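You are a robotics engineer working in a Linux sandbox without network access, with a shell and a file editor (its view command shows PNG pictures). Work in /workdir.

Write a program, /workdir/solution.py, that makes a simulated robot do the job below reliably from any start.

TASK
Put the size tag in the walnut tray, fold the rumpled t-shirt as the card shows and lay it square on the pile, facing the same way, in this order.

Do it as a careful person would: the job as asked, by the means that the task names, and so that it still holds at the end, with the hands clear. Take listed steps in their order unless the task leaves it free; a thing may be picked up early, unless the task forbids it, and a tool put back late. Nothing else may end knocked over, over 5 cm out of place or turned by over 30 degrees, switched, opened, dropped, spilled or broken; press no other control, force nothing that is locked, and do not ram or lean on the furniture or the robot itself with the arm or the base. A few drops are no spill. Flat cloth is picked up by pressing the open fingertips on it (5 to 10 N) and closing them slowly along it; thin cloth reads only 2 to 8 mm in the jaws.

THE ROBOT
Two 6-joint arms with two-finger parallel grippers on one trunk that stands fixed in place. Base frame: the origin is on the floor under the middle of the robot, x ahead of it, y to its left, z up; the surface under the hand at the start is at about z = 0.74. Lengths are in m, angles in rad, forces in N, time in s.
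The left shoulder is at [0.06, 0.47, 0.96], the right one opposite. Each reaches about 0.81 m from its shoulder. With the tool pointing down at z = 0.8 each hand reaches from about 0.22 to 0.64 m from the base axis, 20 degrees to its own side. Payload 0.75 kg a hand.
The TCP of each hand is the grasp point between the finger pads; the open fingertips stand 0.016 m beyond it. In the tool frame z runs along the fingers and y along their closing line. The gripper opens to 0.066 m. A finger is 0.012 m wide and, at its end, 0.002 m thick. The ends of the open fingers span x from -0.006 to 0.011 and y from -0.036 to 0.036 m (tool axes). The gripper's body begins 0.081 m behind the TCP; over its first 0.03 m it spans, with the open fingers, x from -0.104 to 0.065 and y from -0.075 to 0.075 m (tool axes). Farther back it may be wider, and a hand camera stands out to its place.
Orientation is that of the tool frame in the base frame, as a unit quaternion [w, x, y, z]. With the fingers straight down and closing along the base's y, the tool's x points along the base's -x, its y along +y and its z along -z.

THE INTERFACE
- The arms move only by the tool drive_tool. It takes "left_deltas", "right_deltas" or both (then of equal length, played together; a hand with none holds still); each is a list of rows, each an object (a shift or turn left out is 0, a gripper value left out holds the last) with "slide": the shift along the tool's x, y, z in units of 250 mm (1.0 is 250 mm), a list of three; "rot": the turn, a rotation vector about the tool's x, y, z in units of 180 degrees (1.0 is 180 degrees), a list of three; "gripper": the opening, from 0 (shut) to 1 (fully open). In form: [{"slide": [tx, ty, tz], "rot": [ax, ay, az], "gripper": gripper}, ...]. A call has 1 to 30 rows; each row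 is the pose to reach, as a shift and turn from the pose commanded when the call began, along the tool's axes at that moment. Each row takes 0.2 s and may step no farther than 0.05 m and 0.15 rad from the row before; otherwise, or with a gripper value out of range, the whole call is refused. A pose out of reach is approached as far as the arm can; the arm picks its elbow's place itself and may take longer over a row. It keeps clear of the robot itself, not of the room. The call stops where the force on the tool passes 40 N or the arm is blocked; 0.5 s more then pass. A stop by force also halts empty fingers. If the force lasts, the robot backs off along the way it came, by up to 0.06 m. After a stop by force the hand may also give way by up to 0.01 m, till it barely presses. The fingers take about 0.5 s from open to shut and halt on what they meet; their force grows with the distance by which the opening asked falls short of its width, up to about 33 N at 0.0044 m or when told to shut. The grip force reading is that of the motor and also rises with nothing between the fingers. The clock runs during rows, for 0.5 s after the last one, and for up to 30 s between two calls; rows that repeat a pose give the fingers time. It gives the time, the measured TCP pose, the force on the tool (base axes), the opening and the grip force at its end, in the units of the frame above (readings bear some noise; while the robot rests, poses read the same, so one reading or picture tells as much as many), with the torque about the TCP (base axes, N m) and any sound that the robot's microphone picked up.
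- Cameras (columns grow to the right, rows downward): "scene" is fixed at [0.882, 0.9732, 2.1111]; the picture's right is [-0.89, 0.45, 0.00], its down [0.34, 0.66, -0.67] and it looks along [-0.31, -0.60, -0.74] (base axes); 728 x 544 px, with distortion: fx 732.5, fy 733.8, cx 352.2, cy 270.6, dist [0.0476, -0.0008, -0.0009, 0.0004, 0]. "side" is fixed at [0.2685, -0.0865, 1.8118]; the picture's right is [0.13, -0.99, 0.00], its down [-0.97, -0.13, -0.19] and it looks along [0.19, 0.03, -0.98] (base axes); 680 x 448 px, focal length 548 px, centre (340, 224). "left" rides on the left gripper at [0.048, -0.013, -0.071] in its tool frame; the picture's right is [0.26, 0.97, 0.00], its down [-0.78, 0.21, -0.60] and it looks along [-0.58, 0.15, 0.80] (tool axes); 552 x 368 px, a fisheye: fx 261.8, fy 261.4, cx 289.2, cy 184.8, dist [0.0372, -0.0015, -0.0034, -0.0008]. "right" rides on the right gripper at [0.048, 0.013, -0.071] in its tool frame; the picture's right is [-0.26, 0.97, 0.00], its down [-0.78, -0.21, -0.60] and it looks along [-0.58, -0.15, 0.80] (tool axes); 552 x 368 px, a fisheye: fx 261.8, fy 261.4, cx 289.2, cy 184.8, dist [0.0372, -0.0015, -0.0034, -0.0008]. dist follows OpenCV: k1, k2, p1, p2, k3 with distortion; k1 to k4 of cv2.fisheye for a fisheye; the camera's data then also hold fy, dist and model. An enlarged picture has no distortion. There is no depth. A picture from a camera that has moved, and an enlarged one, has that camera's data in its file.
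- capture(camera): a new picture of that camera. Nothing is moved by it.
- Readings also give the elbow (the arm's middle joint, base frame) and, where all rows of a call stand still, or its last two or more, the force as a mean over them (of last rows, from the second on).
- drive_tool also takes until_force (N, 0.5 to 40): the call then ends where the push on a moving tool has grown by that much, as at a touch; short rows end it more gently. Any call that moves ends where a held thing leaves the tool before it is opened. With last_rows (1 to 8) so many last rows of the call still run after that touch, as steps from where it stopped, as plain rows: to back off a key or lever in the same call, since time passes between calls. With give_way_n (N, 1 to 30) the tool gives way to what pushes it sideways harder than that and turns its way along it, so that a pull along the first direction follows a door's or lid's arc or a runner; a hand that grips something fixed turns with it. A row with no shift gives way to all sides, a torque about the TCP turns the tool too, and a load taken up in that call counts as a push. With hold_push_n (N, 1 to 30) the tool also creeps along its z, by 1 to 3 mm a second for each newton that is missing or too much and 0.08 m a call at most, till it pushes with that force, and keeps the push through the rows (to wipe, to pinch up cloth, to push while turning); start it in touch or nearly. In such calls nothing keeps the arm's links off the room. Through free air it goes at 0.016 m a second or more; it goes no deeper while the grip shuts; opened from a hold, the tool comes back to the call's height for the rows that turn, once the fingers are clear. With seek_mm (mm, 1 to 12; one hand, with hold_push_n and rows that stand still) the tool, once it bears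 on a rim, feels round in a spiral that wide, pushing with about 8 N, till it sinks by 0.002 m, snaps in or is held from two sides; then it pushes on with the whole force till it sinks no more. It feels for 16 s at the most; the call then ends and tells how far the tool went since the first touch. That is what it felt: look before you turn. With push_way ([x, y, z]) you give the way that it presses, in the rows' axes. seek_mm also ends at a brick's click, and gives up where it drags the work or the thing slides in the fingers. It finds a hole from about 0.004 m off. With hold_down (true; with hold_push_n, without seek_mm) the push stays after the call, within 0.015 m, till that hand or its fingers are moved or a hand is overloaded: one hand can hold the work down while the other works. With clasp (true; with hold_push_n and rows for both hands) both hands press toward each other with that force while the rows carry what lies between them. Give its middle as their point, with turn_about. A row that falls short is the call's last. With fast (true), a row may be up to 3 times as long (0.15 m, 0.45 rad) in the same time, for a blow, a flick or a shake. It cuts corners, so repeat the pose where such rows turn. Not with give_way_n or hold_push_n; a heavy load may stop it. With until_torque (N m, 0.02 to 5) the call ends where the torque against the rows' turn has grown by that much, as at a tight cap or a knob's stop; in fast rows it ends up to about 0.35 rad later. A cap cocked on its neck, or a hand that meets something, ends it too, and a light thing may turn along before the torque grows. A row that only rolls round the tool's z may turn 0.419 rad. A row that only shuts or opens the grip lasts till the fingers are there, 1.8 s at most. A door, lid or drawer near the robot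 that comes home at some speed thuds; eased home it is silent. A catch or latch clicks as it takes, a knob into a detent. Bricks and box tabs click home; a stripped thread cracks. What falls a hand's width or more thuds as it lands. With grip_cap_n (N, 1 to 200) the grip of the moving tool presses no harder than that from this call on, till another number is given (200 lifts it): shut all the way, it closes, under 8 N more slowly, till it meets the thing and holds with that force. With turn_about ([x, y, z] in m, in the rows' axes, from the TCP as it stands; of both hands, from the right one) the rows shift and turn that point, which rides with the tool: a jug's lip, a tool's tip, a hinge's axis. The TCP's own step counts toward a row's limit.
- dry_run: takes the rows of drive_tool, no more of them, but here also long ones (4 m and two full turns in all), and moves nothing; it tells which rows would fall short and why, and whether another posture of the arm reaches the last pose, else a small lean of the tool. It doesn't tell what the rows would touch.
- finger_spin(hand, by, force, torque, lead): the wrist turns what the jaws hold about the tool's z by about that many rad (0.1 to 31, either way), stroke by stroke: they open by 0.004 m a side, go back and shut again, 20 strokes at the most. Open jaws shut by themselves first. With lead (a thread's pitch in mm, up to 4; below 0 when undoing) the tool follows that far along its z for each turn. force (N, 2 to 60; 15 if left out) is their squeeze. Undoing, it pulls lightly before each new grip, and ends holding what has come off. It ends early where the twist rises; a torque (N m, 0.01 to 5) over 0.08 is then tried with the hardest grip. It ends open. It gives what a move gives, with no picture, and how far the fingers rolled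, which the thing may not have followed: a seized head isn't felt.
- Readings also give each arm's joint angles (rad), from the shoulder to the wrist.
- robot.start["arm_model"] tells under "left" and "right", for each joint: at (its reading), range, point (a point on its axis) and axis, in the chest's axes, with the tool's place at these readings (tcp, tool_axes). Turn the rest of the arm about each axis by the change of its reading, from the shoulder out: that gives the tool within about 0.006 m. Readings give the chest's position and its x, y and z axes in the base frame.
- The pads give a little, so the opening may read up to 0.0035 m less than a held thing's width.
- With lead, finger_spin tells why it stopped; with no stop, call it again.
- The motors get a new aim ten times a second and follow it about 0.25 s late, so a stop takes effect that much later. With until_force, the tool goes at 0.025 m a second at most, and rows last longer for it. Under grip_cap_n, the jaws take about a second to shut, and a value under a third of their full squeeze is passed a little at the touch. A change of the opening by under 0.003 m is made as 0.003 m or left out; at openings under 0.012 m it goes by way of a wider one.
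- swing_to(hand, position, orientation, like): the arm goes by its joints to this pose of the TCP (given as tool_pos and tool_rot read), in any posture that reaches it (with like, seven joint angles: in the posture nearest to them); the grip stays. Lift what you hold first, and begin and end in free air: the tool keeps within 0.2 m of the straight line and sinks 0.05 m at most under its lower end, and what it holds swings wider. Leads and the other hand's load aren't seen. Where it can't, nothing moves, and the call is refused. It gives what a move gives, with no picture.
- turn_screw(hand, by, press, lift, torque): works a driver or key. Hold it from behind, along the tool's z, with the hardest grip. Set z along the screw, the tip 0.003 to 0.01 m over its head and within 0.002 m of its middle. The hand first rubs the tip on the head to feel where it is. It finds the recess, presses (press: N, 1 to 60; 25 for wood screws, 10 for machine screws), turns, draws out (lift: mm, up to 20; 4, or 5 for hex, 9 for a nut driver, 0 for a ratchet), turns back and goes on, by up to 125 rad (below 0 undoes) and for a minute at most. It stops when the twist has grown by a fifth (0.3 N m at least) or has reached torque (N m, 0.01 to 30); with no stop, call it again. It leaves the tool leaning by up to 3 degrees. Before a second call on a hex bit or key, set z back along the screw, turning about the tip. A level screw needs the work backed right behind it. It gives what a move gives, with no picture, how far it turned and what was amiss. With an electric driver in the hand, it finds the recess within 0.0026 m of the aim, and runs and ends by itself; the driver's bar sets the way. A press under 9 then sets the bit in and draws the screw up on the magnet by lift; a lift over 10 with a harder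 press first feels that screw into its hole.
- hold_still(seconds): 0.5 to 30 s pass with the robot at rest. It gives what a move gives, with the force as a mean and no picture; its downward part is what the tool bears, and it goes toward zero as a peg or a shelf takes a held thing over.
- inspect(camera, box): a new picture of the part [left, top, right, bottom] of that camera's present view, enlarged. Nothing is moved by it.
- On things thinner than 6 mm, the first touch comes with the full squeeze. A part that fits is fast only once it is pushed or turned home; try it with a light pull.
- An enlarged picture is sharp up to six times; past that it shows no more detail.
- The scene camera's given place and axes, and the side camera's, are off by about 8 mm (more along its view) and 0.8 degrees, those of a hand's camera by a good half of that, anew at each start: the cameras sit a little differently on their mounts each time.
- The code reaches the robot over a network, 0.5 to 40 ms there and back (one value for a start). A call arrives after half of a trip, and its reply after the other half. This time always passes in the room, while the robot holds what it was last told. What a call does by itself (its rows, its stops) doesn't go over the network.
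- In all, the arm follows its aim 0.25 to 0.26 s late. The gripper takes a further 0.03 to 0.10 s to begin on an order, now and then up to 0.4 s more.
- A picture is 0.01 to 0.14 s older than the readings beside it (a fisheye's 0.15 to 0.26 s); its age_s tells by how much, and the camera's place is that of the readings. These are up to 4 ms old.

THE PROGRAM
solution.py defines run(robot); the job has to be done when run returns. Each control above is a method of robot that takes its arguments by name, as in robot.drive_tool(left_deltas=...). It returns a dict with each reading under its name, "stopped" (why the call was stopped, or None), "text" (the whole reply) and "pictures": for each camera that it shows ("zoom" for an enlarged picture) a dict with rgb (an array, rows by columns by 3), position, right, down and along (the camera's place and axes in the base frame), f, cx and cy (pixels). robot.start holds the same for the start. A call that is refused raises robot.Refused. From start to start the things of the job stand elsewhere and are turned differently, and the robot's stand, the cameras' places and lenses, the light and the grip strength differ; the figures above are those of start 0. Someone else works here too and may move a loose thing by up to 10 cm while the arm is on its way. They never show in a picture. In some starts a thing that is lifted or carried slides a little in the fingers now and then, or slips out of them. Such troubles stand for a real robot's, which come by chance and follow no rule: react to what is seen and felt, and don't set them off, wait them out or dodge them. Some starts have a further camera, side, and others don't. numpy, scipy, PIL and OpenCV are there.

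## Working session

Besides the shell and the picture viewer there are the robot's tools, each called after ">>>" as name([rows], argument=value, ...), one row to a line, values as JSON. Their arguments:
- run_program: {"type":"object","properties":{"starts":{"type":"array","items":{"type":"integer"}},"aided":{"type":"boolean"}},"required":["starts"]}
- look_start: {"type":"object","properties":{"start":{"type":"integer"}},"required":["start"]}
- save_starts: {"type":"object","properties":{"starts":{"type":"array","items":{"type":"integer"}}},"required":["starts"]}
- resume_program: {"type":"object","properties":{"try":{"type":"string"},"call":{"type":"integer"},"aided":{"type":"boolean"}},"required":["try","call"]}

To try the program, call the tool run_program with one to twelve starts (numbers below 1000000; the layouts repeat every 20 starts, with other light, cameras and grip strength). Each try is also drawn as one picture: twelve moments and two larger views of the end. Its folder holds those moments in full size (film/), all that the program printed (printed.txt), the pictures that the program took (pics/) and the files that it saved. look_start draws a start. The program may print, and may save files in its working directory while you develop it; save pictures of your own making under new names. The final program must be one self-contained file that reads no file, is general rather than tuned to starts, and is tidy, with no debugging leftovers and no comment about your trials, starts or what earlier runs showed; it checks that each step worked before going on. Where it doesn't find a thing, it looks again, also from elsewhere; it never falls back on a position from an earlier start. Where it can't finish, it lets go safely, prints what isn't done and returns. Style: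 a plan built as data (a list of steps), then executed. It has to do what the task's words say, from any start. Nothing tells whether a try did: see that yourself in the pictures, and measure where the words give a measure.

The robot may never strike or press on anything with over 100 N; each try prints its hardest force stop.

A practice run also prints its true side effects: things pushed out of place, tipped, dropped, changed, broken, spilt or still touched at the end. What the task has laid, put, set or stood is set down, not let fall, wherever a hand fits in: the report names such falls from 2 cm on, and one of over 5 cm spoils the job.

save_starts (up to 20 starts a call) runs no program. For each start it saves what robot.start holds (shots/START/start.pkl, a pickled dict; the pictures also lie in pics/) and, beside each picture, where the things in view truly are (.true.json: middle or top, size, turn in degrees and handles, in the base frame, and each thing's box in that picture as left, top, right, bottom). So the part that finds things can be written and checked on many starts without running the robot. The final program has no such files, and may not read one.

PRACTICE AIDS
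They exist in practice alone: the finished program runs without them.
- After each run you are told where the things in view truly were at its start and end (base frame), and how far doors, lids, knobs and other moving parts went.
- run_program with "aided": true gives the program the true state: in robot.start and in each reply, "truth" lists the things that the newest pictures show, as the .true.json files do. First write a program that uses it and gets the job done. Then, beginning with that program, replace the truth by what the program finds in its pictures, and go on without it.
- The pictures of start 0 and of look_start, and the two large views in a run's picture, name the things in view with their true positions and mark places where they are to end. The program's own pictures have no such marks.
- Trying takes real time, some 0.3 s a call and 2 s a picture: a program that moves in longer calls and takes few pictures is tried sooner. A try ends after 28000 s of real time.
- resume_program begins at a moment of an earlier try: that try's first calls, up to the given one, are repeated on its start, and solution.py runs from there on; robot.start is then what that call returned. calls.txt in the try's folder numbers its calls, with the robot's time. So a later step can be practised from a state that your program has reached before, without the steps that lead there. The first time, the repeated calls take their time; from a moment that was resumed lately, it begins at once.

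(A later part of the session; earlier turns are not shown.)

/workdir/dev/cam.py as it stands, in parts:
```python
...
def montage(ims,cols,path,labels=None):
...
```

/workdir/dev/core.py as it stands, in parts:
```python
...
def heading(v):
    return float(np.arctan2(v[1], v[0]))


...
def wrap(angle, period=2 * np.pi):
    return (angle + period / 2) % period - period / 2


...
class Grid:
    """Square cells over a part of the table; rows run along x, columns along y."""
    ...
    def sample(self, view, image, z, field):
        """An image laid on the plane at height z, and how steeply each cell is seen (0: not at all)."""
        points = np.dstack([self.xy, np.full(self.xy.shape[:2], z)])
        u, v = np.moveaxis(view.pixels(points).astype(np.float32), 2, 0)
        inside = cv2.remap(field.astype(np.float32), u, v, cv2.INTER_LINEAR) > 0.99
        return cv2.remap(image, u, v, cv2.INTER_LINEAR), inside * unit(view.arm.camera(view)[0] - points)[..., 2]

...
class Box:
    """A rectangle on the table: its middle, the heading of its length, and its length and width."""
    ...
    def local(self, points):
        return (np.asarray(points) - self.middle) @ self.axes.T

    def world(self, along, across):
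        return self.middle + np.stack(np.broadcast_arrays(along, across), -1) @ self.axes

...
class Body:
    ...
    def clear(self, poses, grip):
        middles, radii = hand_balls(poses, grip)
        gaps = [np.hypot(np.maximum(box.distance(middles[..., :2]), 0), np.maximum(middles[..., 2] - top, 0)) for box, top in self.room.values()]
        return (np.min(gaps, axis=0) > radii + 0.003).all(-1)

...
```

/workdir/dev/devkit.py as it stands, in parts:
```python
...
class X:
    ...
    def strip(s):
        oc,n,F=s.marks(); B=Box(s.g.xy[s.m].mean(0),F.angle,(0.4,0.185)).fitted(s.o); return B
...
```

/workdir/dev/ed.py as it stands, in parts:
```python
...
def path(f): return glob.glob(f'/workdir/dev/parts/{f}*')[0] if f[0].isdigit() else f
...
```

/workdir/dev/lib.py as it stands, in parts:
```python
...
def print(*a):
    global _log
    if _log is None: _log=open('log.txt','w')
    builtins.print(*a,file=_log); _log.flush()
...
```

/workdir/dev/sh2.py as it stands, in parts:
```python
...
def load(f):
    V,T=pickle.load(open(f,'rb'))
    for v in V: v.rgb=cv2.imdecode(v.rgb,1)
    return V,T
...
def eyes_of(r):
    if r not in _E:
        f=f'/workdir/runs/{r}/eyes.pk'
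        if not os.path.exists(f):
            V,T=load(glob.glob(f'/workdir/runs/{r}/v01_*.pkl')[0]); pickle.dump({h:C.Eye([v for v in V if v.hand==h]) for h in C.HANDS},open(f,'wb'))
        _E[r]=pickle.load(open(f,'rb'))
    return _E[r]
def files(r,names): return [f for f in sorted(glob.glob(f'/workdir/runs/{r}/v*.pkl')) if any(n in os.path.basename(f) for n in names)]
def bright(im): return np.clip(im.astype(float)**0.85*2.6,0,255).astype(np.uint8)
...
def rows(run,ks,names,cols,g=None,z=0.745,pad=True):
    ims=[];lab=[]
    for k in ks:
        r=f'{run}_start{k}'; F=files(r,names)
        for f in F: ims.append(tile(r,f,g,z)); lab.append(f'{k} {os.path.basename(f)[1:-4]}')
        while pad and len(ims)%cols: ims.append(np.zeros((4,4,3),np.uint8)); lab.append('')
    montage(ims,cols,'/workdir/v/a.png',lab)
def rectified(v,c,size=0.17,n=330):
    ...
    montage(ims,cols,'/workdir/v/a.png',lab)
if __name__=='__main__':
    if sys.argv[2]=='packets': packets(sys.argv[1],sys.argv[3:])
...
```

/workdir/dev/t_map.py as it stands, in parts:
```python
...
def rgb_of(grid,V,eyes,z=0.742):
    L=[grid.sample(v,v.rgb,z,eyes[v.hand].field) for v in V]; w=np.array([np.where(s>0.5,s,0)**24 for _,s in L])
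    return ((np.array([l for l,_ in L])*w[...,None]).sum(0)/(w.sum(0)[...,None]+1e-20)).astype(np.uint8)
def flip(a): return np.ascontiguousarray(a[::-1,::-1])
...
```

>>> run_program(starts=[0,5,9,17,18,4,8,19,16,13,7,6], aided=true)

```text
start 0: the program ran to its end; ended at 105 s after 115 calls; force stops 0; side effects: shirt pile was pushed out of place; picture: runs/024_start0/film.png
truly, at the start (base frame, m): size tag middle [0.476, -0.416, 0.791], turned -61.0 degrees; walnut tray top [0.371, 0.249, 0.745], turned -74.0 degrees; rumpled green t-shirt middle [0.363, 0.039, 0.773], its own corners (two of the hem, then the upper outer ends) [[0.317, -0.043, 0.742], [0.282, 0.13, 0.745], [0.353, 0.107, 0.741], [0.368, 0.018, 0.741]], the middle of its top edge [0.375, 0.106, 0.742], 18% lying open; folded green t-shirt middle [0.501, -0.411, 0.771], turned -66.0 degrees; folded green t-shirt middle [0.508, -0.404, 0.75], turned -68.0 degrees; walnut tray middle [0.371, 0.249, 0.751], turned -74.0 degrees
truly, at the end (base frame, m): size tag middle [0.412, -0.414, 0.79], turned -75.0 degrees; walnut tray top [0.371, 0.249, 0.745], turned -74.0 degrees; rumpled green t-shirt middle [0.363, 0.039, 0.773], its own corners (two of the hem, then the upper outer ends) [[0.317, -0.043, 0.742], [0.282, 0.13, 0.745], [0.353, 0.107, 0.741], [0.368, 0.018, 0.741]], the middle of its top edge [0.375, 0.106, 0.742], 18% lying open; folded green t-shirt middle [0.434, -0.413, 0.771], turned -80.0 degrees; folded green t-shirt middle [0.449, -0.404, 0.75], turned -80.0 degrees; walnut tray middle [0.371, 0.249, 0.751], turned -74.0 degrees

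start 5: the program ran to its end; ended at 105 s after 115 calls; force stops 1, the hardest at 40 N; side effects: shirt pile was pushed out of place; picture: runs/024_start5/film.png
truly, at the start (base frame, m): size tag middle [0.429, -0.423, 0.791], turned -105.0 degrees; walnut tray top [0.339, 0.183, 0.745], turned -120.0 degrees; rumpled green t-shirt middle [0.489, -0.126, 0.773], its own corners (two of the hem, then the upper outer ends) [[0.433, -0.202, 0.742], [0.42, -0.026, 0.745], [0.488, -0.057, 0.741], [0.491, -0.147, 0.741]], the middle of its top edge [0.509, -0.062, 0.742], 18% lying open; folded green t-shirt middle [0.45, -0.436, 0.771], turned -109.0 degrees; walnut tray middle [0.339, 0.183, 0.751], turned -120.0 degrees; folded green t-shirt middle [0.46, -0.434, 0.75], turned -112.0 degrees
truly, at the end (base frame, m): size tag middle [0.468, -0.343, 0.79], turned -69.0 degrees; walnut tray top [0.339, 0.183, 0.745], turned -120.0 degrees; rumpled green t-shirt middle [0.489, -0.125, 0.773], its own corners (two of the hem, then the upper outer ends) [[0.427, -0.194, 0.742], [0.421, -0.025, 0.745], [0.488, -0.057, 0.741], [0.491, -0.147, 0.741]], the middle of its top edge [0.509, -0.062, 0.742], 18% lying open; folded green t-shirt middle [0.491, -0.335, 0.771], turned -73.0 degrees; folded green t-shirt middle [0.476, -0.32, 0.75], turned -83.0 degrees; folding card middle [0.791, -0.19, 0.873], turned -85.0 degrees; walnut tray middle [0.339, 0.183, 0.751], turned -120.0 degrees

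start 9: the program ran to its end; ended at 97 s after 103 calls; force stops 0; side effects: shirt pile was pushed out of place; picture: runs/024_start9/film.png
truly, at the start (base frame, m): size tag middle [0.524, -0.396, 0.791], turned -105.0 degrees; walnut tray top [0.559, 0.411, 0.745], turned -56.0 degrees; rumpled green t-shirt middle [0.578, 0.055, 0.773], its own corners (two of the hem, then the upper outer ends) [[0.523, -0.022, 0.742], [0.508, 0.155, 0.745], [0.576, 0.124, 0.741], [0.58, 0.034, 0.741]], the middle of its top edge [0.598, 0.12, 0.742], 18% lying open; folded green t-shirt middle [0.546, -0.409, 0.771], turned -110.0 degrees; folded green t-shirt middle [0.555, -0.406, 0.75], turned -113.0 degrees
truly, at the end (base frame, m): size tag middle [0.517, -0.349, 0.791], turned -97.0 degrees; walnut tray top [0.559, 0.411, 0.745], turned -56.0 degrees; rumpled green t-shirt middle [0.578, 0.055, 0.773], its own corners (two of the hem, then the upper outer ends) [[0.523, -0.022, 0.742], [0.508, 0.155, 0.745], [0.576, 0.124, 0.741], [0.58, 0.034, 0.741]], the middle of its top edge [0.598, 0.12, 0.742], 18% lying open; folded green t-shirt middle [0.537, -0.354, 0.771], turned -99.0 degrees; folded green t-shirt middle [0.533, -0.348, 0.75], turned -106.0 degrees; walnut tray middle [0.559, 0.411, 0.751], turned -56.0 degrees

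start 17: the program ran to its end; ended at 80 s after 88 calls; force stops 0; side effects: shirt pile was pushed out of place; picture: runs/024_start17/film.png
truly, at the start (base frame, m): size tag middle [0.47, -0.451, 0.791], turned -99.0 degrees; walnut tray top [0.367, 0.094, 0.745], turned -105.0 degrees; rumpled green t-shirt middle [0.552, -0.068, 0.773], its own corners (two of the hem, then the upper outer ends) [[0.522, -0.158, 0.742], [0.456, 0.006, 0.745], [0.53, -0.003, 0.741], [0.561, -0.088, 0.741]], the middle of its top edge [0.552, -0.001, 0.742], 19% lying open; walnut tray middle [0.367, 0.094, 0.751], turned -105.0 degrees; folded green t-shirt middle [0.493, -0.462, 0.771], turned -103.0 degrees; folded green t-shirt middle [0.502, -0.463, 0.75], turned -106.0 degrees
truly, at the end (base frame, m): size tag middle [0.654, -0.514, 0.791], turned -88.0 degrees; walnut tray top [0.367, 0.094, 0.745], turned -105.0 degrees; rumpled green t-shirt middle [0.552, -0.068, 0.773], its own corners (two of the hem, then the upper outer ends) [[0.522, -0.158, 0.742], [0.456, 0.006, 0.745], [0.53, -0.003, 0.741], [0.561, -0.088, 0.741]], the middle of its top edge [0.552, -0.001, 0.742], 19% lying open; folded green t-shirt middle [0.675, -0.517, 0.771], turned -92.0 degrees; folded green t-shirt middle [0.68, -0.515, 0.75], turned -95.0 degrees; walnut tray middle [0.367, 0.094, 0.751], turned -105.0 degrees

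start 18: the program ran to its end; ended at 99 s after 103 calls; force stops 0; side effects: none; picture: runs/024_start18/film.png
truly, at the start (base frame, m): size tag middle [0.459, -0.404, 0.791], turned -115.0 degrees; walnut tray top [0.346, 0.251, 0.745], turned -102.0 degrees; rumpled green t-shirt middle [0.386, -0.077, 0.773], its own corners (two of the hem, then the upper outer ends) [[0.356, -0.167, 0.742], [0.29, -0.003, 0.745], [0.364, -0.012, 0.741], [0.395, -0.097, 0.741]], the middle of its top edge [0.386, -0.01, 0.742], 18% lying open; folded green t-shirt middle [0.477, -0.421, 0.771], turned -120.0 degrees; folded green t-shirt middle [0.486, -0.418, 0.75], turned -123.0 degrees; walnut tray middle [0.346, 0.251, 0.751], turned -102.0 degrees
truly, at the end (base frame, m): size tag middle [0.423, -0.381, 0.791], turned -98.0 degrees; walnut tray top [0.346, 0.251, 0.745], turned -102.0 degrees; rumpled green t-shirt middle [0.39, -0.078, 0.766], its own corners (two of the hem, then the upper outer ends) [[0.343, -0.153, 0.749], [0.287, -0.008, 0.742], [0.37, -0.007, 0.741], [0.395, -0.097, 0.741]], the middle of its top edge [0.388, -0.001, 0.75], 20% lying open; folded green t-shirt middle [0.444, -0.388, 0.771], turned -101.0 degrees; folded green t-shirt middle [0.452, -0.396, 0.75], turned -101.0 degrees; walnut tray middle [0.346, 0.251, 0.751], turned -102.0 degrees; folding card middle [0.816, -0.061, 0.873], turned -87.0 degrees

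start 4: the program ran to its end; ended at 57 s after 63 calls; force stops 0; side effects: shirt pile was pushed out of place; picture: runs/024_start4/film.png
truly, at the start (base frame, m): size tag middle [0.543, -0.336, 0.791], turned -91.0 degrees; walnut tray top [0.498, 0.335, 0.745], turned -127.0 degrees; rumpled green t-shirt middle [0.561, 0.097, 0.773], its own corners (two of the hem, then the upper outer ends) [[0.5, 0.025, 0.742], [0.5, 0.202, 0.745], [0.566, 0.165, 0.741], [0.562, 0.075, 0.741]], the middle of its top edge [0.587, 0.159, 0.742], 19% lying open; walnut tray middle [0.498, 0.335, 0.751], turned -127.0 degrees; folded green t-shirt middle [0.568, -0.344, 0.771], turned -95.0 degrees; folded green t-shirt middle [0.577, -0.346, 0.75], turned -98.0 degrees
truly, at the end (base frame, m): size tag middle [0.554, -0.445, 0.79], turned -91.0 degrees; walnut tray top [0.498, 0.335, 0.745], turned -127.0 degrees; rumpled green t-shirt middle [0.561, 0.097, 0.773], its own corners (two of the hem, then the upper outer ends) [[0.5, 0.025, 0.742], [0.5, 0.202, 0.745], [0.566, 0.165, 0.741], [0.562, 0.075, 0.741]], the middle of its top edge [0.587, 0.159, 0.742], 19% lying open; folded green t-shirt middle [0.578, -0.451, 0.771], turned -95.0 degrees; folded green t-shirt middle [0.576, -0.445, 0.75], turned -97.0 degrees; walnut tray middle [0.498, 0.335, 0.751], turned -127.0 degrees

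start 8: the program ran to its end; ended at 91 s after 91 calls; force stops 0; side effects: shirt pile was pushed out of place; picture: runs/024_start8/film.png
truly, at the start (base frame, m): size tag middle [0.501, -0.35, 0.791], turned -86.0 degrees; walnut tray top [0.351, 0.353, 0.745], turned -79.0 degrees; rumpled green t-shirt middle [0.443, 0.085, 0.773], its own corners (two of the hem, then the upper outer ends) [[0.364, 0.033, 0.742], [0.412, 0.203, 0.745], [0.465, 0.15, 0.741], [0.437, 0.064, 0.741]], the middle of its top edge [0.484, 0.139, 0.742], 18% lying open; walnut tray middle [0.351, 0.353, 0.751], turned -79.0 degrees; folded green t-shirt middle [0.525, -0.356, 0.771], turned -91.0 degrees; folded green t-shirt middle [0.536, -0.354, 0.75], turned -94.0 degrees; folding card middle [0.743, 0.002, 0.873], turned -81.0 degrees
truly, at the end (base frame, m): size tag middle [0.475, -0.235, 0.791], turned -104.0 degrees; walnut tray top [0.351, 0.353, 0.745], turned -79.0 degrees; rumpled green t-shirt middle [0.443, 0.085, 0.773], its own corners (two of the hem, then the upper outer ends) [[0.364, 0.033, 0.742], [0.412, 0.203, 0.745], [0.465, 0.15, 0.741], [0.437, 0.064, 0.741]], the middle of its top edge [0.484, 0.139, 0.742], 18% lying open; folded green t-shirt middle [0.496, -0.244, 0.771], turned -109.0 degrees; folded green t-shirt middle [0.504, -0.25, 0.75], turned -110.0 degrees; walnut tray middle [0.351, 0.353, 0.751], turned -79.0 degrees

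start 19: the program ran to its end; ended at 90 s after 93 calls; force stops 0; side effects: none; picture: runs/024_start19/film.png
truly, at the start (base frame, m): size tag middle [0.489, -0.399, 0.791], turned -88.0 degrees; walnut tray top [0.429, 0.316, 0.745], turned -91.0 degrees; rumpled green t-shirt middle [0.527, -0.002, 0.773], its own corners (two of the hem, then the upper outer ends) [[0.48, -0.084, 0.742], [0.447, 0.09, 0.745], [0.518, 0.066, 0.741], [0.531, -0.023, 0.741]], the middle of its top edge [0.54, 0.064, 0.742], 18% lying open; walnut tray middle [0.429, 0.316, 0.751], turned -91.0 degrees; folded green t-shirt middle [0.514, -0.405, 0.771], turned -92.0 degrees; folded green t-shirt middle [0.524, -0.404, 0.75], turned -95.0 degrees
truly, at the end (base frame, m): size tag middle [0.471, -0.398, 0.791], turned -87.0 degrees; walnut tray top [0.429, 0.316, 0.745], turned -91.0 degrees; rumpled green t-shirt middle [0.527, -0.002, 0.773], its own corners (two of the hem, then the upper outer ends) [[0.48, -0.084, 0.742], [0.447, 0.09, 0.745], [0.518, 0.066, 0.741], [0.531, -0.023, 0.741]], the middle of its top edge [0.54, 0.064, 0.742], 18% lying open; folded green t-shirt middle [0.492, -0.402, 0.771], turned -91.0 degrees; folded green t-shirt middle [0.523, -0.397, 0.75], turned -90.0 degrees; walnut tray middle [0.429, 0.316, 0.751], turned -91.0 degrees

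start 16: the program ran to its end; ended at 98 s after 111 calls; force stops 0; side effects: shirt pile was pushed out of place; picture: runs/024_start16/film.png
truly, at the start (base frame, m): size tag middle [0.379, -0.529, 0.791], turned -82.0 degrees; walnut tray top [0.451, 0.214, 0.745], turned -74.0 degrees; rumpled green t-shirt middle [0.516, -0.103, 0.773], its own corners (two of the hem, then the upper outer ends) [[0.48, -0.19, 0.742], [0.425, -0.022, 0.745], [0.498, -0.036, 0.741], [0.523, -0.123, 0.741]], the middle of its top edge [0.52, -0.035, 0.742], 18% lying open; walnut tray middle [0.451, 0.214, 0.751], turned -74.0 degrees; folded green t-shirt middle [0.404, -0.533, 0.771], turned -87.0 degrees; folded green t-shirt middle [0.415, -0.527, 0.75], turned -89.0 degrees; folding card middle [0.756, -0.273, 0.873], turned -80.0 degrees
truly, at the end (base frame, m): size tag middle [0.503, -0.277, 0.791], turned -78.0 degrees; walnut tray top [0.451, 0.214, 0.745], turned -74.0 degrees; rumpled green t-shirt middle [0.518, -0.1, 0.773], its own corners (two of the hem, then the upper outer ends) [[0.487, -0.18, 0.742], [0.425, -0.022, 0.745], [0.498, -0.036, 0.741], [0.523, -0.123, 0.741]], the middle of its top edge [0.52, -0.035, 0.742], 18% lying open; folded green t-shirt middle [0.524, -0.274, 0.771], turned -83.0 degrees; folded green t-shirt middle [0.526, -0.271, 0.75], turned -83.0 degrees; walnut tray middle [0.451, 0.214, 0.751], turned -74.0 degrees; folding card middle [0.756, -0.273, 0.873], turned -80.0 degrees

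start 13: the program ran to its end; ended at 75 s after 82 calls; force stops 0; side effects: shirt pile was pushed out of place; picture: runs/024_start13/film.png
truly, at the start (base frame, m): size tag middle [0.394, -0.37, 0.791], turned -67.0 degrees; walnut tray top [0.341, 0.335, 0.745], turned -58.0 degrees; rumpled green t-shirt middle [0.482, 0.085, 0.773], its own corners (two of the hem, then the upper outer ends) [[0.461, -0.008, 0.742], [0.379, 0.149, 0.745], [0.454, 0.147, 0.741], [0.493, 0.066, 0.741]], the middle of its top edge [0.476, 0.152, 0.742], 18% lying open; folded green t-shirt middle [0.419, -0.367, 0.771], turned -72.0 degrees; walnut tray middle [0.341, 0.335, 0.751], turned -58.0 degrees; folded green t-shirt middle [0.428, -0.357, 0.75], turned -74.0 degrees
truly, at the end (base frame, m): size tag middle [0.475, -0.244, 0.791], turned -73.0 degrees; walnut tray top [0.341, 0.335, 0.745], turned -58.0 degrees; rumpled green t-shirt middle [0.482, 0.085, 0.773], its own corners (two of the hem, then the upper outer ends) [[0.461, -0.008, 0.742], [0.379, 0.149, 0.745], [0.454, 0.147, 0.741], [0.493, 0.066, 0.741]], the middle of its top edge [0.476, 0.152, 0.742], 18% lying open; folded green t-shirt middle [0.499, -0.241, 0.771], turned -78.0 degrees; folded green t-shirt middle [0.503, -0.239, 0.75], turned -79.0 degrees; walnut tray middle [0.341, 0.335, 0.751], turned -58.0 degrees

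start 7: the program ran to its end; ended at 102 s after 105 calls; force stops 0; side effects: none; picture: runs/024_start7/film.png
truly, at the start (base frame, m): size tag middle [0.484, -0.407, 0.791], turned -59.0 degrees; walnut tray top [0.416, 0.365, 0.745], turned -57.0 degrees; rumpled green t-shirt middle [0.49, 0.068, 0.773], its own corners (two of the hem, then the upper outer ends) [[0.425, -0.001, 0.742], [0.433, 0.175, 0.745], [0.496, 0.136, 0.741], [0.489, 0.046, 0.741]], the middle of its top edge [0.518, 0.129, 0.742], 18% lying open; folded green t-shirt middle [0.509, -0.4, 0.771], turned -63.0 degrees; folded green t-shirt middle [0.515, -0.396, 0.75], turned -66.0 degrees; walnut tray middle [0.416, 0.365, 0.751], turned -57.0 degrees
truly, at the end (base frame, m): size tag middle [0.498, -0.378, 0.791], turned -60.0 degrees; walnut tray top [0.416, 0.365, 0.745], turned -57.0 degrees; rumpled green t-shirt middle [0.49, 0.068, 0.773], its own corners (two of the hem, then the upper outer ends) [[0.425, -0.001, 0.742], [0.433, 0.175, 0.745], [0.496, 0.136, 0.741], [0.489, 0.046, 0.741]], the middle of its top edge [0.518, 0.129, 0.742], 18% lying open; folded green t-shirt middle [0.517, -0.37, 0.771], turned -65.0 degrees; folded green t-shirt middle [0.526, -0.366, 0.75], turned -65.0 degrees; walnut tray middle [0.416, 0.365, 0.751], turned -57.0 degrees; folding card middle [0.745, 0.014, 0.873], turned -102.0 degrees

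start 6: the program ran to its end; ended at 56 s after 61 calls; force stops 0; side effects: shirt pile was pushed out of place; picture: runs/024_start6/film.png
truly, at the start (base frame, m): size tag middle [0.363, -0.355, 0.791], turned -92.0 degrees; walnut tray top [0.411, 0.28, 0.745], turned -89.0 degrees; rumpled green t-shirt middle [0.414, -0.03, 0.773], its own corners (two of the hem, then the upper outer ends) [[0.36, -0.107, 0.742], [0.342, 0.068, 0.745], [0.41, 0.039, 0.741], [0.416, -0.051, 0.741]], the middle of its top edge [0.432, 0.035, 0.742], 19% lying open; walnut tray middle [0.411, 0.28, 0.751], turned -89.0 degrees; folded green t-shirt middle [0.387, -0.363, 0.771], turned -96.0 degrees; folded green t-shirt middle [0.397, -0.366, 0.75], turned -99.0 degrees
truly, at the end (base frame, m): size tag middle [0.581, -0.292, 0.791], turned -91.0 degrees; walnut tray top [0.411, 0.28, 0.745], turned -89.0 degrees; rumpled green t-shirt middle [0.414, -0.03, 0.773], its own corners (two of the hem, then the upper outer ends) [[0.36, -0.107, 0.742], [0.342, 0.068, 0.745], [0.41, 0.039, 0.741], [0.416, -0.051, 0.741]], the middle of its top edge [0.432, 0.035, 0.742], 19% lying open; folded green t-shirt middle [0.606, -0.297, 0.771], turned -97.0 degrees; folded green t-shirt middle [0.605, -0.303, 0.75], turned -96.0 degrees; walnut tray middle [0.411, 0.28, 0.751], turned -89.0 degrees; folding card middle [0.774, -0.06, 0.873], turned -77.0 degrees
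```

```bash
cd /workdir/dev; cat > t_push.py <<'E'
import sys,numpy as np,core as C
from core import *
for k in sys.argv[2:]:
    print('==',k); rows=[]
    def flush():
        if not rows: return
        R=np.array(rows); t0=R[0]
        o=[]
        for r in R[1:]:
            B=Box(r[7:9],r[9]); T=Box(r[4:6],r[6])
            o.append('%d,%d z%d a%d'%(*(1000*B.local(r[:2])),1000*(r[2]-0.74),np.degrees(wrap(r[9]-r[3],np.pi/2) if KIND!='c' else wrap(r[9]-r[3]+np.pi/4,np.pi/2))))
        e=R[-1]; d=(e[4:6]+e[7:9]-t0[4:6]-t0[7:9])/2
        print('   tip in pile:',' | '.join(o)); print('   moved %.3f dir %.0f turn top %.0f bottom %.0f  shear'%(np.linalg.norm(d),np.degrees(heading(d)),np.degrees(e[6]-t0[6]),np.degrees(e[9]-t0[9])),(1000*Box(t0[7:9],t0[9]).local(t0[4:6])).round(),(1000*Box(e[7:9],e[9]).local(e[4:6])).round(),'F',e[10:])
        rows.clear()
    for l in open(f'/workdir/runs/{sys.argv[1]}_start{k}/log.txt'):
        if l.startswith(' D'): rows.append([float(x) for x in l.split()[2:]])
        elif l.startswith('S'): flush(); KIND=l.split()[1]; print(l.strip().replace(', [0.215 0.183]','').replace('Box',''))
        elif not l.startswith(('pile','real')): print(l.strip()[:100])
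    flush()
E
python3 t_push.py 024 0 5 9 17 18 4 8 19 16 13 7 6
```

```text
== 0
S s 2 0.3 0 0.15 0 lean 0.3 0 rows 16 of 16 pile ([ 0.5045 -0.4075], 23.0) travel 130
   tip in pile: -6,-94 z3 a0 | -10,-93 z3 a0 | -18,-90 z4 a1 | -25,-90 z5 a2 | -32,-90 z6 a2 | -40,-90 z8 a2
   moved 0.147 dir 118 turn top 1 bottom 3  shear [-9. -4.] [-8.  6.] F [ 7.4  0.3 -3.5]
S s 6 0.3 0 0.15 0 lean 0.3 0 rows 16 of 16 pile ([ 0.435 -0.278], 25.0) travel 312
   tip in pile: -5,98 z4 a0 | -5,95 z5 a-2 | -1,95 z4 a-2 | 1,95 z4 a-2 | 11,97 z9 a-2 | 19,96 z11 a-3
   moved 0.141 dir -61 turn top -4 bottom -4  shear [-8.  6.] [-11.   2.] F [-5.6 -1.6  2.8]
S s 2 0.15 0 0.15 0 lean 0.3 0 rows 16 of 16 pile ([ 0.5035 -0.401 ], 21.0) travel 120
   tip in pile: -9,-92 z3 a1 | -11,-91 z3 a1 | -13,-92 z3 a1 | -16,-91 z4 a1 | -19,-92 z6 a1 | -23,-92 z6 a1
   moved 0.152 dir 114 turn top 2 bottom 1  shear [-11.   2.] [-12.   4.] F [ 7.   0.1 -3.1]
S s 6 -0.3 0 0.15 0 lean 0.3 0 rows 16 of 16 pile ([ 0.442 -0.262], 22.5) travel 275
   tip in pile: -7,97 z4 a0 | -16,93 z5 a-2 | -20,93 z4 a-2 | -26,93 z5 a-2 | -33,92 z5 a-2 | -41,91 z5 a-2
   moved 0.141 dir -74 turn top -3 bottom -2  shear [-11.   4.] [-14.   1.] F [ 4.4  3.5 -3.6]
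S drag -0.075 -0.03 0.008 (-0.06, 0.0) pile ([ 0.475 -0.399], 20.0, [0.229 0.189])
   tip in pile: -86,-30 z35 a17 | -89,-30 z35 a14 | -92,-32 z35 a10 | -94,-33 z35 a7
   moved 0.039 dir -165 turn top -9 bottom -9  shear [-14.   1.] [-15.  -5.] F [ 9.5 -0.6  7.4]
== 5
S c 3 0 0 0.15 0 lean 0.3 0 rows 16 of 16 pile ([ 0.455 -0.435], -20.5) travel 120
   tip in pile: 86,-76 z3 a0 | 85,-73 z5 a2 | 84,-70 z5 a5 | 82,-68 z7 a7 | 79,-67 z8 a10 | 78,-70 z9 a12
   moved 0.149 dir 128 turn top 14 bottom 14  shear [-9. -6.] [-9.  2.] F [ 5.7 -0.4 -3.4]
S c 7 0 0 0.15 0 lean 0.0 0 rows 16 of 16 pile ([ 0.3625 -0.318 ], -6.5) travel -46
   tip in pile: -96,72 z8 a0 | -95,72 z9 a0 | -96,70 z10 a0 | -96,71 z12 a1 | -95,71 z11 a2 | -94,71 z13 a3
   moved 0.159 dir -42 turn top 7 bottom 5  shear [-9.  3.] [ 1. -5.] F [-5.7 -1.   3.1]
S c 3 -0.2 0 0.15 0 lean 0.15 0 rows 16 of 16 pile ([ 0.4805 -0.425 ], -0.5) travel 129
   tip in pile: 89,-67 z2 a-2 | 87,-69 z3 a0 | 84,-72 z3 a1 | 83,-74 z6 a3 | 82,-76 z7 a5 | 80,-78 z7 a8
   moved 0.150 dir 135 turn top 16 bottom 11  shear [ 1. -6.] [-11.  -9.] F [ 6.8  0.5 -2.7]
S c 7 -0.2 0 0.15 0 lean -0.12 0 rows 16 of 16 pile ([ 0.374  -0.3185], 13.0) travel -37
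STOPPED drive_tool 94.0 stopped in row 3 (right hand): the force on the tool passed its limit at 40 
   tip in pile: -100,60 z13 a-3 | -97,58 z16 a-4 | -95,59 z17 a-4 | -95,57 z18 a-6 | -94,59 z19 a-7 | -98,59 z17 a-7
   moved 0.130 dir -34 turn top -2 bottom -3  shear [-11. -10.] [ 13. -15.] F [ 3.2  1.  -0.6]
S drag 0.07 -0.03 0.014 (0.0, 0.08) pile ([ 0.489 -0.397], 16.0, [0.229 0.189])
   tip in pile: 88,-29 z34 a5 | 88,-31 z34 a6 | 87,-31 z34 a6 | 88,-31 z34 a6
   moved 0.058 dir 83 turn top 1 bottom 1  shear [ 13. -15.] [ 13. -16.] F [-5.5 -6.4 13.9]
== 9
S c 3 0 0 0.18 0 lean 0.15 0 rows 19 of 19 pile ([ 0.5505 -0.4075], -21.5) travel 119
   tip in pile: 86,-79 z2 a1 | 86,-76 z2 a1 | 86,-76 z2 a1 | 85,-74 z4 a2 | 85,-74 z4 a2 | 85,-73 z5 a3 | 84,-74 z5 a4
   moved 0.188 dir 123 turn top 7 bottom 6  shear [-7. -6.] [-9.  0.] F [ 7.9  0.8 -3.9]
S c 7 0 0 0.15 0 lean 0.3 0 rows 16 of 16 pile ([ 0.4495 -0.2495], -15.0) travel -54
   tip in pile: -96,67 z4 a-1 | -96,66 z5 a0 | -96,66 z4 a0 | -95,67 z3 a0 | -96,67 z4 a0 | -96,66 z4 a0
   moved 0.151 dir -52 turn top 3 bottom 2  shear [-9.  0.] [-3. -1.] F [ 1.8  3.  -2.4]
S c 3 0.2 0 0.15 0 lean 0.0 0 rows 16 of 16 pile ([ 0.5425 -0.369 ], -12.5) travel 140
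   tip in pile: 86,-71 z1 a0 | 87,-72 z1 a0 | 87,-71 z2 a0 | 87,-70 z2 a-1 | 86,-69 z5 a0 | 86,-68 z6 a0
   moved 0.158 dir 140 turn top 3 bottom 1  shear [-3. -1.] [-13.   4.] F [ 7.5  1.  -3.4]
S c 7 0.2 0 0.15 0 lean 0.3 0 rows 16 of 16 pile ([ 0.421  -0.2675], -10.5) travel -38
   tip in pile: -99,68 z6 a-3 | -98,67 z6 a-3 | -98,66 z7 a-3 | -99,67 z11 a-3 | -96,65 z15 a-4 | -93,63 z18 a-6
   moved 0.141 dir -36 turn top -2 bottom -2  shear [-13.   4.] [ 6. -6.] F [-7.4  0.6 10. ]
== 17
S c 3 0 -2 0.18 0 lean 0.3 0 rows 19 of 19 pile ([ 0.4975 -0.4625], -14.5) travel 126
   tip in pile: 83,-74 z3 a0 | 81,-75 z3 a2 | 81,-77 z3 a4 | 79,-77 z3 a6 | 77,-79 z4 a10 | 72,-81 z5 a14 | 70,-82 z6 a17
   moved 0.182 dir 121 turn top 0 bottom -1  shear [-9. -2.] [-9. -1.] F [ 6.5 -1.2 -2.5]
S c 7 0 2 0.18 0 lean 0.3 0 rows 19 of 19 pile ([ 0.4025 -0.307 ], -15.0) travel -54
   tip in pile: -97,68 z6 a0 | -99,67 z6 a-1 | -99,68 z7 a0 | -99,66 z7 a0 | -100,64 z7 a0 | -103,61 z7 a-1 | -104,60 z11 a-1
   moved 0.188 dir -39 turn top 21 bottom 21  shear [-9. -1.] [ -6. -10.] F [-3.8 -0.5  1.9]
S c 3 0 2 0.15 0 lean 0.3 0 rows -1 of 16 pile ([ 0.5485 -0.426 ], 6.0) travel 147
S c 7 0 -2 0.15 0 lean 0.3 0 rows 16 of 16 pile ([ 0.5485 -0.426 ], 6.0) travel -33
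   tip in pile: -103,70 z11 a-1 | -103,63 z12 a0 | -101,63 z12 a0 | -100,64 z12 a1 | -99,66 z12 a3 | -97,69 z12 a5
   moved 0.157 dir -35 turn top -10 bottom -9  shear [ -6. -10.] [-5. -2.] F [-8.9  0.7  3.5]
== 18
S c 3 0 1 0.18 0 lean 0.3 0 rows 19 of 19 pile ([ 0.4815 -0.4195], -31.5) travel 109
   tip in pile: 90,-84 z3 a1 | 90,-84 z3 a3 | 87,-81 z4 a5 | 85,-79 z5 a7 | 84,-75 z6 a9 | 82,-75 z7 a10 | 81,-72 z8 a11
   moved 0.181 dir 121 turn top 23 bottom 23  shear [-6. -7.] [-10.   4.] F [ 8.1  0.9 -2.6]
S c 7 -0.2 -1 0.15 0 lean 0.3 0 rows 16 of 16 pile ([ 0.3885 -0.264 ], -8.5) travel -59
   tip in pile: -96,70 z8 a-1 | -93,70 z8 a-1 | -92,70 z8 a0 | -92,70 z9 a1 | -91,71 z8 a3 | -91,71 z8 a3
   moved 0.151 dir -60 turn top -2 bottom -3  shear [-10.   4.] [-4.  1.] F [ 5.   4.3 -3.6]
S s 2 0.3 0 0.15 -0.028 lean 0.3 0 rows 16 of 16 pile ([ 0.465 -0.394], -10.5) travel 97
   tip in pile: 29,-93 z16 a-1 | 29,-91 z15 a1 | 27,-90 z15 a0 | 25,-89 z16 a0 | 22,-89 z16 a1 | 20,-89 z17 a1
   moved 0.146 dir 95 turn top 2 bottom 2  shear [-4.  1.] [-9. 12.] F [-2.  -2.5  2.1]
S s 6 0.3 0 0.15 -0.028 lean 0.3 0 rows 16 of 16 pile ([ 0.4535 -0.2485], -8.5) travel 279
   tip in pile: -28,102 z5 a2 | -28,97 z4 a-1 | -26,96 z4 a-3 | -21,96 z4 a-2 | -17,96 z4 a-2 | -11,97 z4 a-2
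   moved 0.144 dir -92 turn top -4 bottom -1  shear [-9. 12.] [-9.  6.] F [ 5.7  4.5 -3.7]
== 4
S c 3 0 0 0.15 0 lean 0.3 0 rows -1 of 16 pile ([ 0.5725 -0.345 ], -6.5) travel 134
S c 7 -0.2 0 0.15 0 lean 0.3 0 rows 16 of 16 pile ([ 0.5725 -0.345 ], -6.5) travel -57
   tip in pile: -98,70 z13 a0 | -96,67 z15 a-1 | -93,67 z17 a-1 | -92,66 z18 a-1 | -91,65 z19 a-1 | -90,66 z20 a-1
   moved 0.130 dir -47 turn top 1 bottom 2  shear [-9.  1.] [ 4. -6.] F [-5.9  3.3 11.9]
S s 4 0 0 0.09 0.04 lean 0.3 0 rows -1 of 10 pile ([ 0.6595 -0.4435], -4.0) travel 176
S drag -0.075 -0.03 0.014 (-0.09, 0.0) pile ([ 0.661 -0.447], -3.0, [0.229 0.189])
   tip in pile: -69,-38 z35 a-4 | -70,-38 z35 a-5 | -71,-36 z35 a-5 | -71,-36 z35 a-6
   moved 0.077 dir -179 turn top -1 bottom -1  shear [ 4. -7.] [ 3. -6.] F [10.  1. 12.]
== 8
S drag -0.075 -0.03 0.005 (-0.06, 0.03) pile ([ 0.525 -0.356], -1.0, [0.229 0.189])
   tip in pile: -83,-35 z37 a23 | -84,-33 z36 a22 | -87,-29 z36 a19 | -89,-30 z35 a14
   moved 0.046 dir 173 turn top -9 bottom -9  shear [-11.  -3.] [-10.   1.] F [ 7.1 -0.7  6.2]
S drag 0.07 -0.03 0.02 (0.0, 0.08) pile ([ 0.478 -0.348], -11.0, [0.229 0.189])
   tip in pile: 61,-24 z33 a-12 | 62,-24 z33 a-12 | 61,-25 z34 a-11 | 62,-24 z34 a-11
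   moved 0.051 dir 76 turn top 0 bottom 0  shear [-11.   0.] [-10.   1.] F [-4.3 -9.3 18.9]
S s 6 0 4 0.12 -0.02 lean 0.3 0 rows 13 of 13 pile ([ 0.4865 -0.29  ], -13.0) travel 257
   tip in pile: -34,98 z3 a-2 | -35,97 z4 a-3 | -35,91 z4 a-3 | -36,87 z4 a-2 | -36,87 z4 a-2
   moved 0.112 dir -87 turn top 26 bottom 26  shear [-11.  -1.] [-14.  -6.] F [ 3.9  4.4 -2.7]
S s 2 0 -4 0.15 0.02 lean 0.3 0 rows 16 of 16 pile ([ 0.492  -0.4015], 13.0) travel 103
   tip in pile: -29,-100 z3 a0 | -31,-99 z5 a1 | -30,-95 z6 a1 | -26,-91 z7 a1 | -25,-90 z7 a1 | -22,-95 z7 a1
   moved 0.155 dir 87 turn top -33 bottom -32  shear [-14.  -6.] [-10.   3.] F [ 3.2 -0.7 -3.7]
== 19
S s 2 0 6 0.12 -0.04 lean 0.3 0 rows 13 of 13 pile ([ 0.519  -0.4045], -3.5) travel 86
   tip in pile: 33,-93 z9 a0 | 31,-98 z16 a0 | 33,-94 z17 a1 | 37,-86 z19 a0 | 41,-79 z22 a-2
   moved 0.097 dir 106 turn top 39 bottom 37  shear [-10.  -2.] [-9. 13.] F [-3.6 -4.6  6.9]
S s 6 0 -6 0.12 0.04 lean 0.3 0 rows 13 of 13 pile ([ 0.4875 -0.309 ], 35.0) travel 305
   tip in pile: 31,107 z13 a-3 | 35,98 z15 a0 | 36,91 z15 a2 | 34,85 z16 a3 | 33,89 z17 a5
   moved 0.101 dir -74 turn top -41 bottom -31  shear [-10.  16.] [-24.  -6.] F [-9.5  0.9  9.7]
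S s 2 0 4 0.12 0 lean 0.3 0 rows 13 of 13 pile ([ 0.511  -0.4095], -0.0) travel 90
   tip in pile: -19,-97 z7 a3 | -17,-97 z14 a2 | -15,-94 z16 a1 | -13,-89 z18 a1 | -9,-87 z18 a0
   moved 0.111 dir 105 turn top 30 bottom 25  shear [-26. -10.] [-26.   9.] F [-5.8 -3.2  5.6]
S s 6 0 -4 0.12 0 lean 0.3 0 rows 13 of 13 pile ([ 0.4815 -0.302 ], 27.5) travel 298
   tip in pile: -12,102 z8 a0 | -17,95 z15 a-1 | -18,89 z16 a-1 | -19,86 z17 a-1 | -20,90 z17 a-2
   moved 0.099 dir -74 turn top -29 bottom -27  shear [-26.   9.] [-31.  -5.] F [-5.3  3.9 10.7]
== 16
S s 2 0.3 0 0.24 -0.028 lean 0.3 0 rows 25 of 25 pile ([ 0.4095 -0.53  ], 2.0) travel 109
   tip in pile: 22,-96 z4 a-1 | 13,-96 z4 a1 | 5,-97 z5 a1 | -2,-96 z5 a2 | -7,-96 z6 a2 | -15,-95 z8 a2 | -22,-95 z9 a2 | -28,-95 z9 a1 | -39,-94 z11 a2
   moved 0.234 dir 95 turn top 0 bottom 3  shear [-11.  -6.] [-15.  -1.] F [ 6.2 -0.9 -4.1]
S s 6 0.45 0 0.21 -0.044 lean 0.3 0 rows 22 of 22 pile ([ 0.3875 -0.297 ], 4.0) travel 300
   tip in pile: -50,92 z4 a0 | -41,92 z5 a0 | -33,93 z6 a-2 | -24,93 z6 a-3 | -12,94 z6 a-3 | -2,95 z6 a-3 | 10,95 z7 a-2 | 16,95 z7 a-2
   moved 0.190 dir -82 turn top -3 bottom -3  shear [-15.  -1.] [-14.  -1.] F [-0.9  0.7 -1.7]
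S s 2 -0.3 0 0.21 0.028 lean 0.3 0 rows 22 of 22 pile ([ 0.415  -0.4845], 1.0) travel 74
   tip in pile: -37,-94 z9 a1 | -32,-94 z10 a2 | -23,-95 z10 a1 | -19,-94 z10 a1 | -13,-95 z10 a1 | -6,-94 z14 a2 | -3,-93 z17 a2 | -3,-94 z17 a3
   moved 0.199 dir 83 turn top 3 bottom 3  shear [-14.  -1.] [-12.   1.] F [-6.1 -4.9  7.9]
S s 0 0 0 0.09 0 lean 0.3 0 rows 10 of 10 pile ([ 0.44  -0.287], 4.0) travel 4
   tip in pile: -115,0 z15 a0 | -109,2 z15 a0 | -108,2 z16 a1 | -107,1 z17 a1
   moved 0.086 dir 10 turn top 3 bottom 3  shear [-12.   1.] [-2. -3.] F [-11.   -3.5  10.1]
== 13
S s 2 0 0 0.15 0.03 lean 0.3 0 rows 16 of 16 pile ([ 0.4235 -0.362 ], 17.0) travel 107
   tip in pile: -35,-101 z8 a0 | -38,-100 z9 a0 | -40,-99 z10 a1 | -41,-98 z10 a1 | -41,-98 z10 a1 | -42,-99 z11 a1
   moved 0.159 dir 105 turn top 1 bottom 2  shear [-11.  -7.] [-10.   1.] F [ 5.7  1.1 -4.7]
S s 6 0 0 0.15 0.03 lean 0.3 0 rows 16 of 16 pile ([ 0.382 -0.208], 18.5) travel 288
   tip in pile: 22,91 z2 a0 | 20,85 z3 a-2 | 18,85 z2 a-3 | 18,85 z3 a-3 | 18,86 z3 a-3 | 19,86 z3 a-3
   moved 0.140 dir -73 turn top -4 bottom -3  shear [-10.   1.] [-11.  -3.] F [ 5.7  5.  -3.9]
S c 1 0 0 0.12 0 lean 0.3 0 rows 13 of 13 pile ([ 0.424 -0.342], 15.0) travel 54
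   tip in pile: -98,-76 z13 a0 | -92,-77 z14 a-1 | -90,-79 z14 a-2 | -91,-79 z15 a-2 | -89,-79 z16 a-3
   moved 0.127 dir 53 turn top -3 bottom -4  shear [-11.  -3.] [-4. -2.] F [-6.5 -3.3  5.5]
S c 5 0 0 0.12 0 lean 0.3 0 rows -1 of 13 pile ([ 0.501 -0.24 ], 11.5) travel -129
== 7
S s 2 0.15 -3 0.18 0 lean 0.3 0 rows 19 of 19 pile ([ 0.512 -0.398], 25.5) travel 124
   tip in pile: -4,-96 z3 a-1 | -10,-95 z3 a1 | -14,-99 z6 a1 | -18,-102 z7 a2 | -21,-102 z7 a2 | -23,-99 z7 a1 | -22,-94 z9 a1
   moved 0.178 dir 103 turn top -30 bottom -28  shear [-7. -1.] [-8.  4.] F [ 4.   0.  -3.7]
S s 6 0.15 3 0.18 0 lean 0.15 0 rows 19 of 19 pile ([ 0.473  -0.2245], -3.5) travel 275
   tip in pile: -11,100 z2 a-1 | -12,91 z2 a-2 | -15,87 z2 a-3 | -15,86 z2 a-3 | -15,88 z2 a-3 | -13,92 z1 a-2 | -10,95 z2 a-2
   moved 0.175 dir -68 turn top 28 bottom 29  shear [-8.  4.] [-9.  1.] F [ 7.5  4.3 -3.5]
S s 2 -0.15 -3 0.15 0 lean 0.3 0 rows 16 of 16 pile ([ 0.538  -0.3865], 25.0) travel 106
   tip in pile: -6,-95 z3 a0 | -7,-96 z3 a2 | -4,-100 z3 a1 | 0,-103 z4 a1 | 5,-103 z5 a1 | 23,-100 z5 a2
   moved 0.160 dir 105 turn top -23 bottom -24  shear [-9.  1.] [-11.   1.] F [ 8.   0.2 -4.2]
S s 6 -0.15 3 0.15 0 lean 0.15 0 rows 16 of 16 pile ([ 0.4965 -0.2315], 1.5) travel 263
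   tip in pile: -11,100 z2 a-1 | -15,88 z1 a-2 | -19,86 z1 a-3 | -20,88 z2 a-3 | -18,92 z2 a-2 | -18,94 z4 a-2
   moved 0.139 dir -80 turn top 23 bottom 24  shear [-11.   1.] [-9. -0.] F [4.1 6.  0.2]
== 6
S c 1 0 0 0.12 0 lean 0.0 0 rows 13 of 13 pile ([ 0.392  -0.3645], -7.5) travel 32
   tip in pile: -97,-68 z12 a-1 | -98,-65 z12 a-1 | -98,-64 z13 a-1 | -97,-66 z13 a-2 | -96,-66 z13 a-2
   moved 0.132 dir 28 turn top -4 bottom -1  shear [-10.   1.] [-1. 11.] F [-6.1 -3.1  4.4]
S c 5 0 0 0.09 0 lean 0.3 0 rows -1 of 10 pile ([ 0.5085 -0.3035], -10.0) travel -151
S s 0 0.2 0 0.09 0 lean 0.3 0 rows 10 of 10 pile ([ 0.5085 -0.3035], -10.0) travel 1
   tip in pile: -122,9 z15 a0 | -121,9 z16 a1 | -120,12 z16 a2 | -120,17 z16 a3
   moved 0.098 dir 2 turn top 3 bottom 4  shear [-1. 11.] [-1.  6.] F [-9.5 -2.3  7. ]
S s 4 -0.2 0 0.09 0 lean 0.3 0 rows -1 of 10 pile ([ 0.6055 -0.3   ], -6.5) travel 162
```

```bash
cd /workdir/dev; cat > pk.py <<'E'
"""packets on the pile, in the top shirt's true frame, with its 18 x 22 outline"""
from sh2 import *
def looks(r,which):
    for f in files(r,which):
        V,T=load(f)
        if 'shirt' in T and 'top' in T and np.linalg.norm(np.subtract(T['shirt']['centre'],T['top']['centre'])[:2])<0.09: yield f,V,T
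def picture(r,V,T,cell=0.00095,z=0.80):
    B=C.Box(T['top']['centre'][:2],np.radians(T['top']['yaw']+90),(0.229,0.189)); g=C.Grid((-0.16,0.16),(-0.15,0.15),cell); g.xy=B.world(g.xy[...,0],g.xy[...,1])
    V=sorted(V,key=lambda v:-g.sample(v,v.rgb,z,eyes_of(r)[v.hand].field)[1][40:-40,40:-40].mean())[:1]
    im=np.ascontiguousarray(bright(flip(rgb_of(g,V,eyes_of(r),z)))); H,W=im.shape[:2]
    for a in (-0.11,0.11):
        for c in (-0.09,0,0.09): cv2.drawMarker(im,(int(W/2-c/cell),int(H/2-a/cell)),(255,60,60),0,9,1)
    return im,B
if __name__=='__main__':
    ims=[];lab=[]
    for k in sys.argv[3:]:
        r=f'{sys.argv[1]}_start{k}'
        for w in sys.argv[2].split(','):
            L=list(looks(r,[w.rstrip('$')]))
            if not L: continue
            f,V,T=L[-1 if w.endswith('$') else 0]; im,B=picture(r,V,T); ims.append(im); n=B.local(T['shirt']['neck'][:2])
            lab.append(f"{k} {os.path.basename(f)[1:-4]} z{T['shirt']['top_z']} n{n[0]*1000:.0f},{n[1]*1000:.0f}")
    montage(ims,4,'/workdir/v/a.png',lab)
E
python3 pk.py 023 'lay,pile$' 102 103 105 114 116 117; grep -h '"rumpled' -A0 /dev/null; python3 - <<'E'
import sys; sys.path.insert(0,'/workdir/dev')
from sh2 import *
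V,T=load(files('023_start116',['pile'])[-1]); print(T['shirt'])
E
```

```text
{'name': 'rumpled green t-shirt', 'centre': [0.395, -0.554, 0.796], 'corners': [[0.291, -0.47, 0.801], [0.302, -0.633, 0.81], [0.507, -0.625, 0.789], [0.509, -0.472, 0.794]], 'top_z': 0.827, 'own_corners': [[0.499, -0.539, 0.788], [0.482, -0.559, 0.783], [0.417, -0.548, 0.782], [0.419, -0.594, 0.791]], 'lies_open': 0.27, 'neck': [0.508, -0.552, 0.799]}
```

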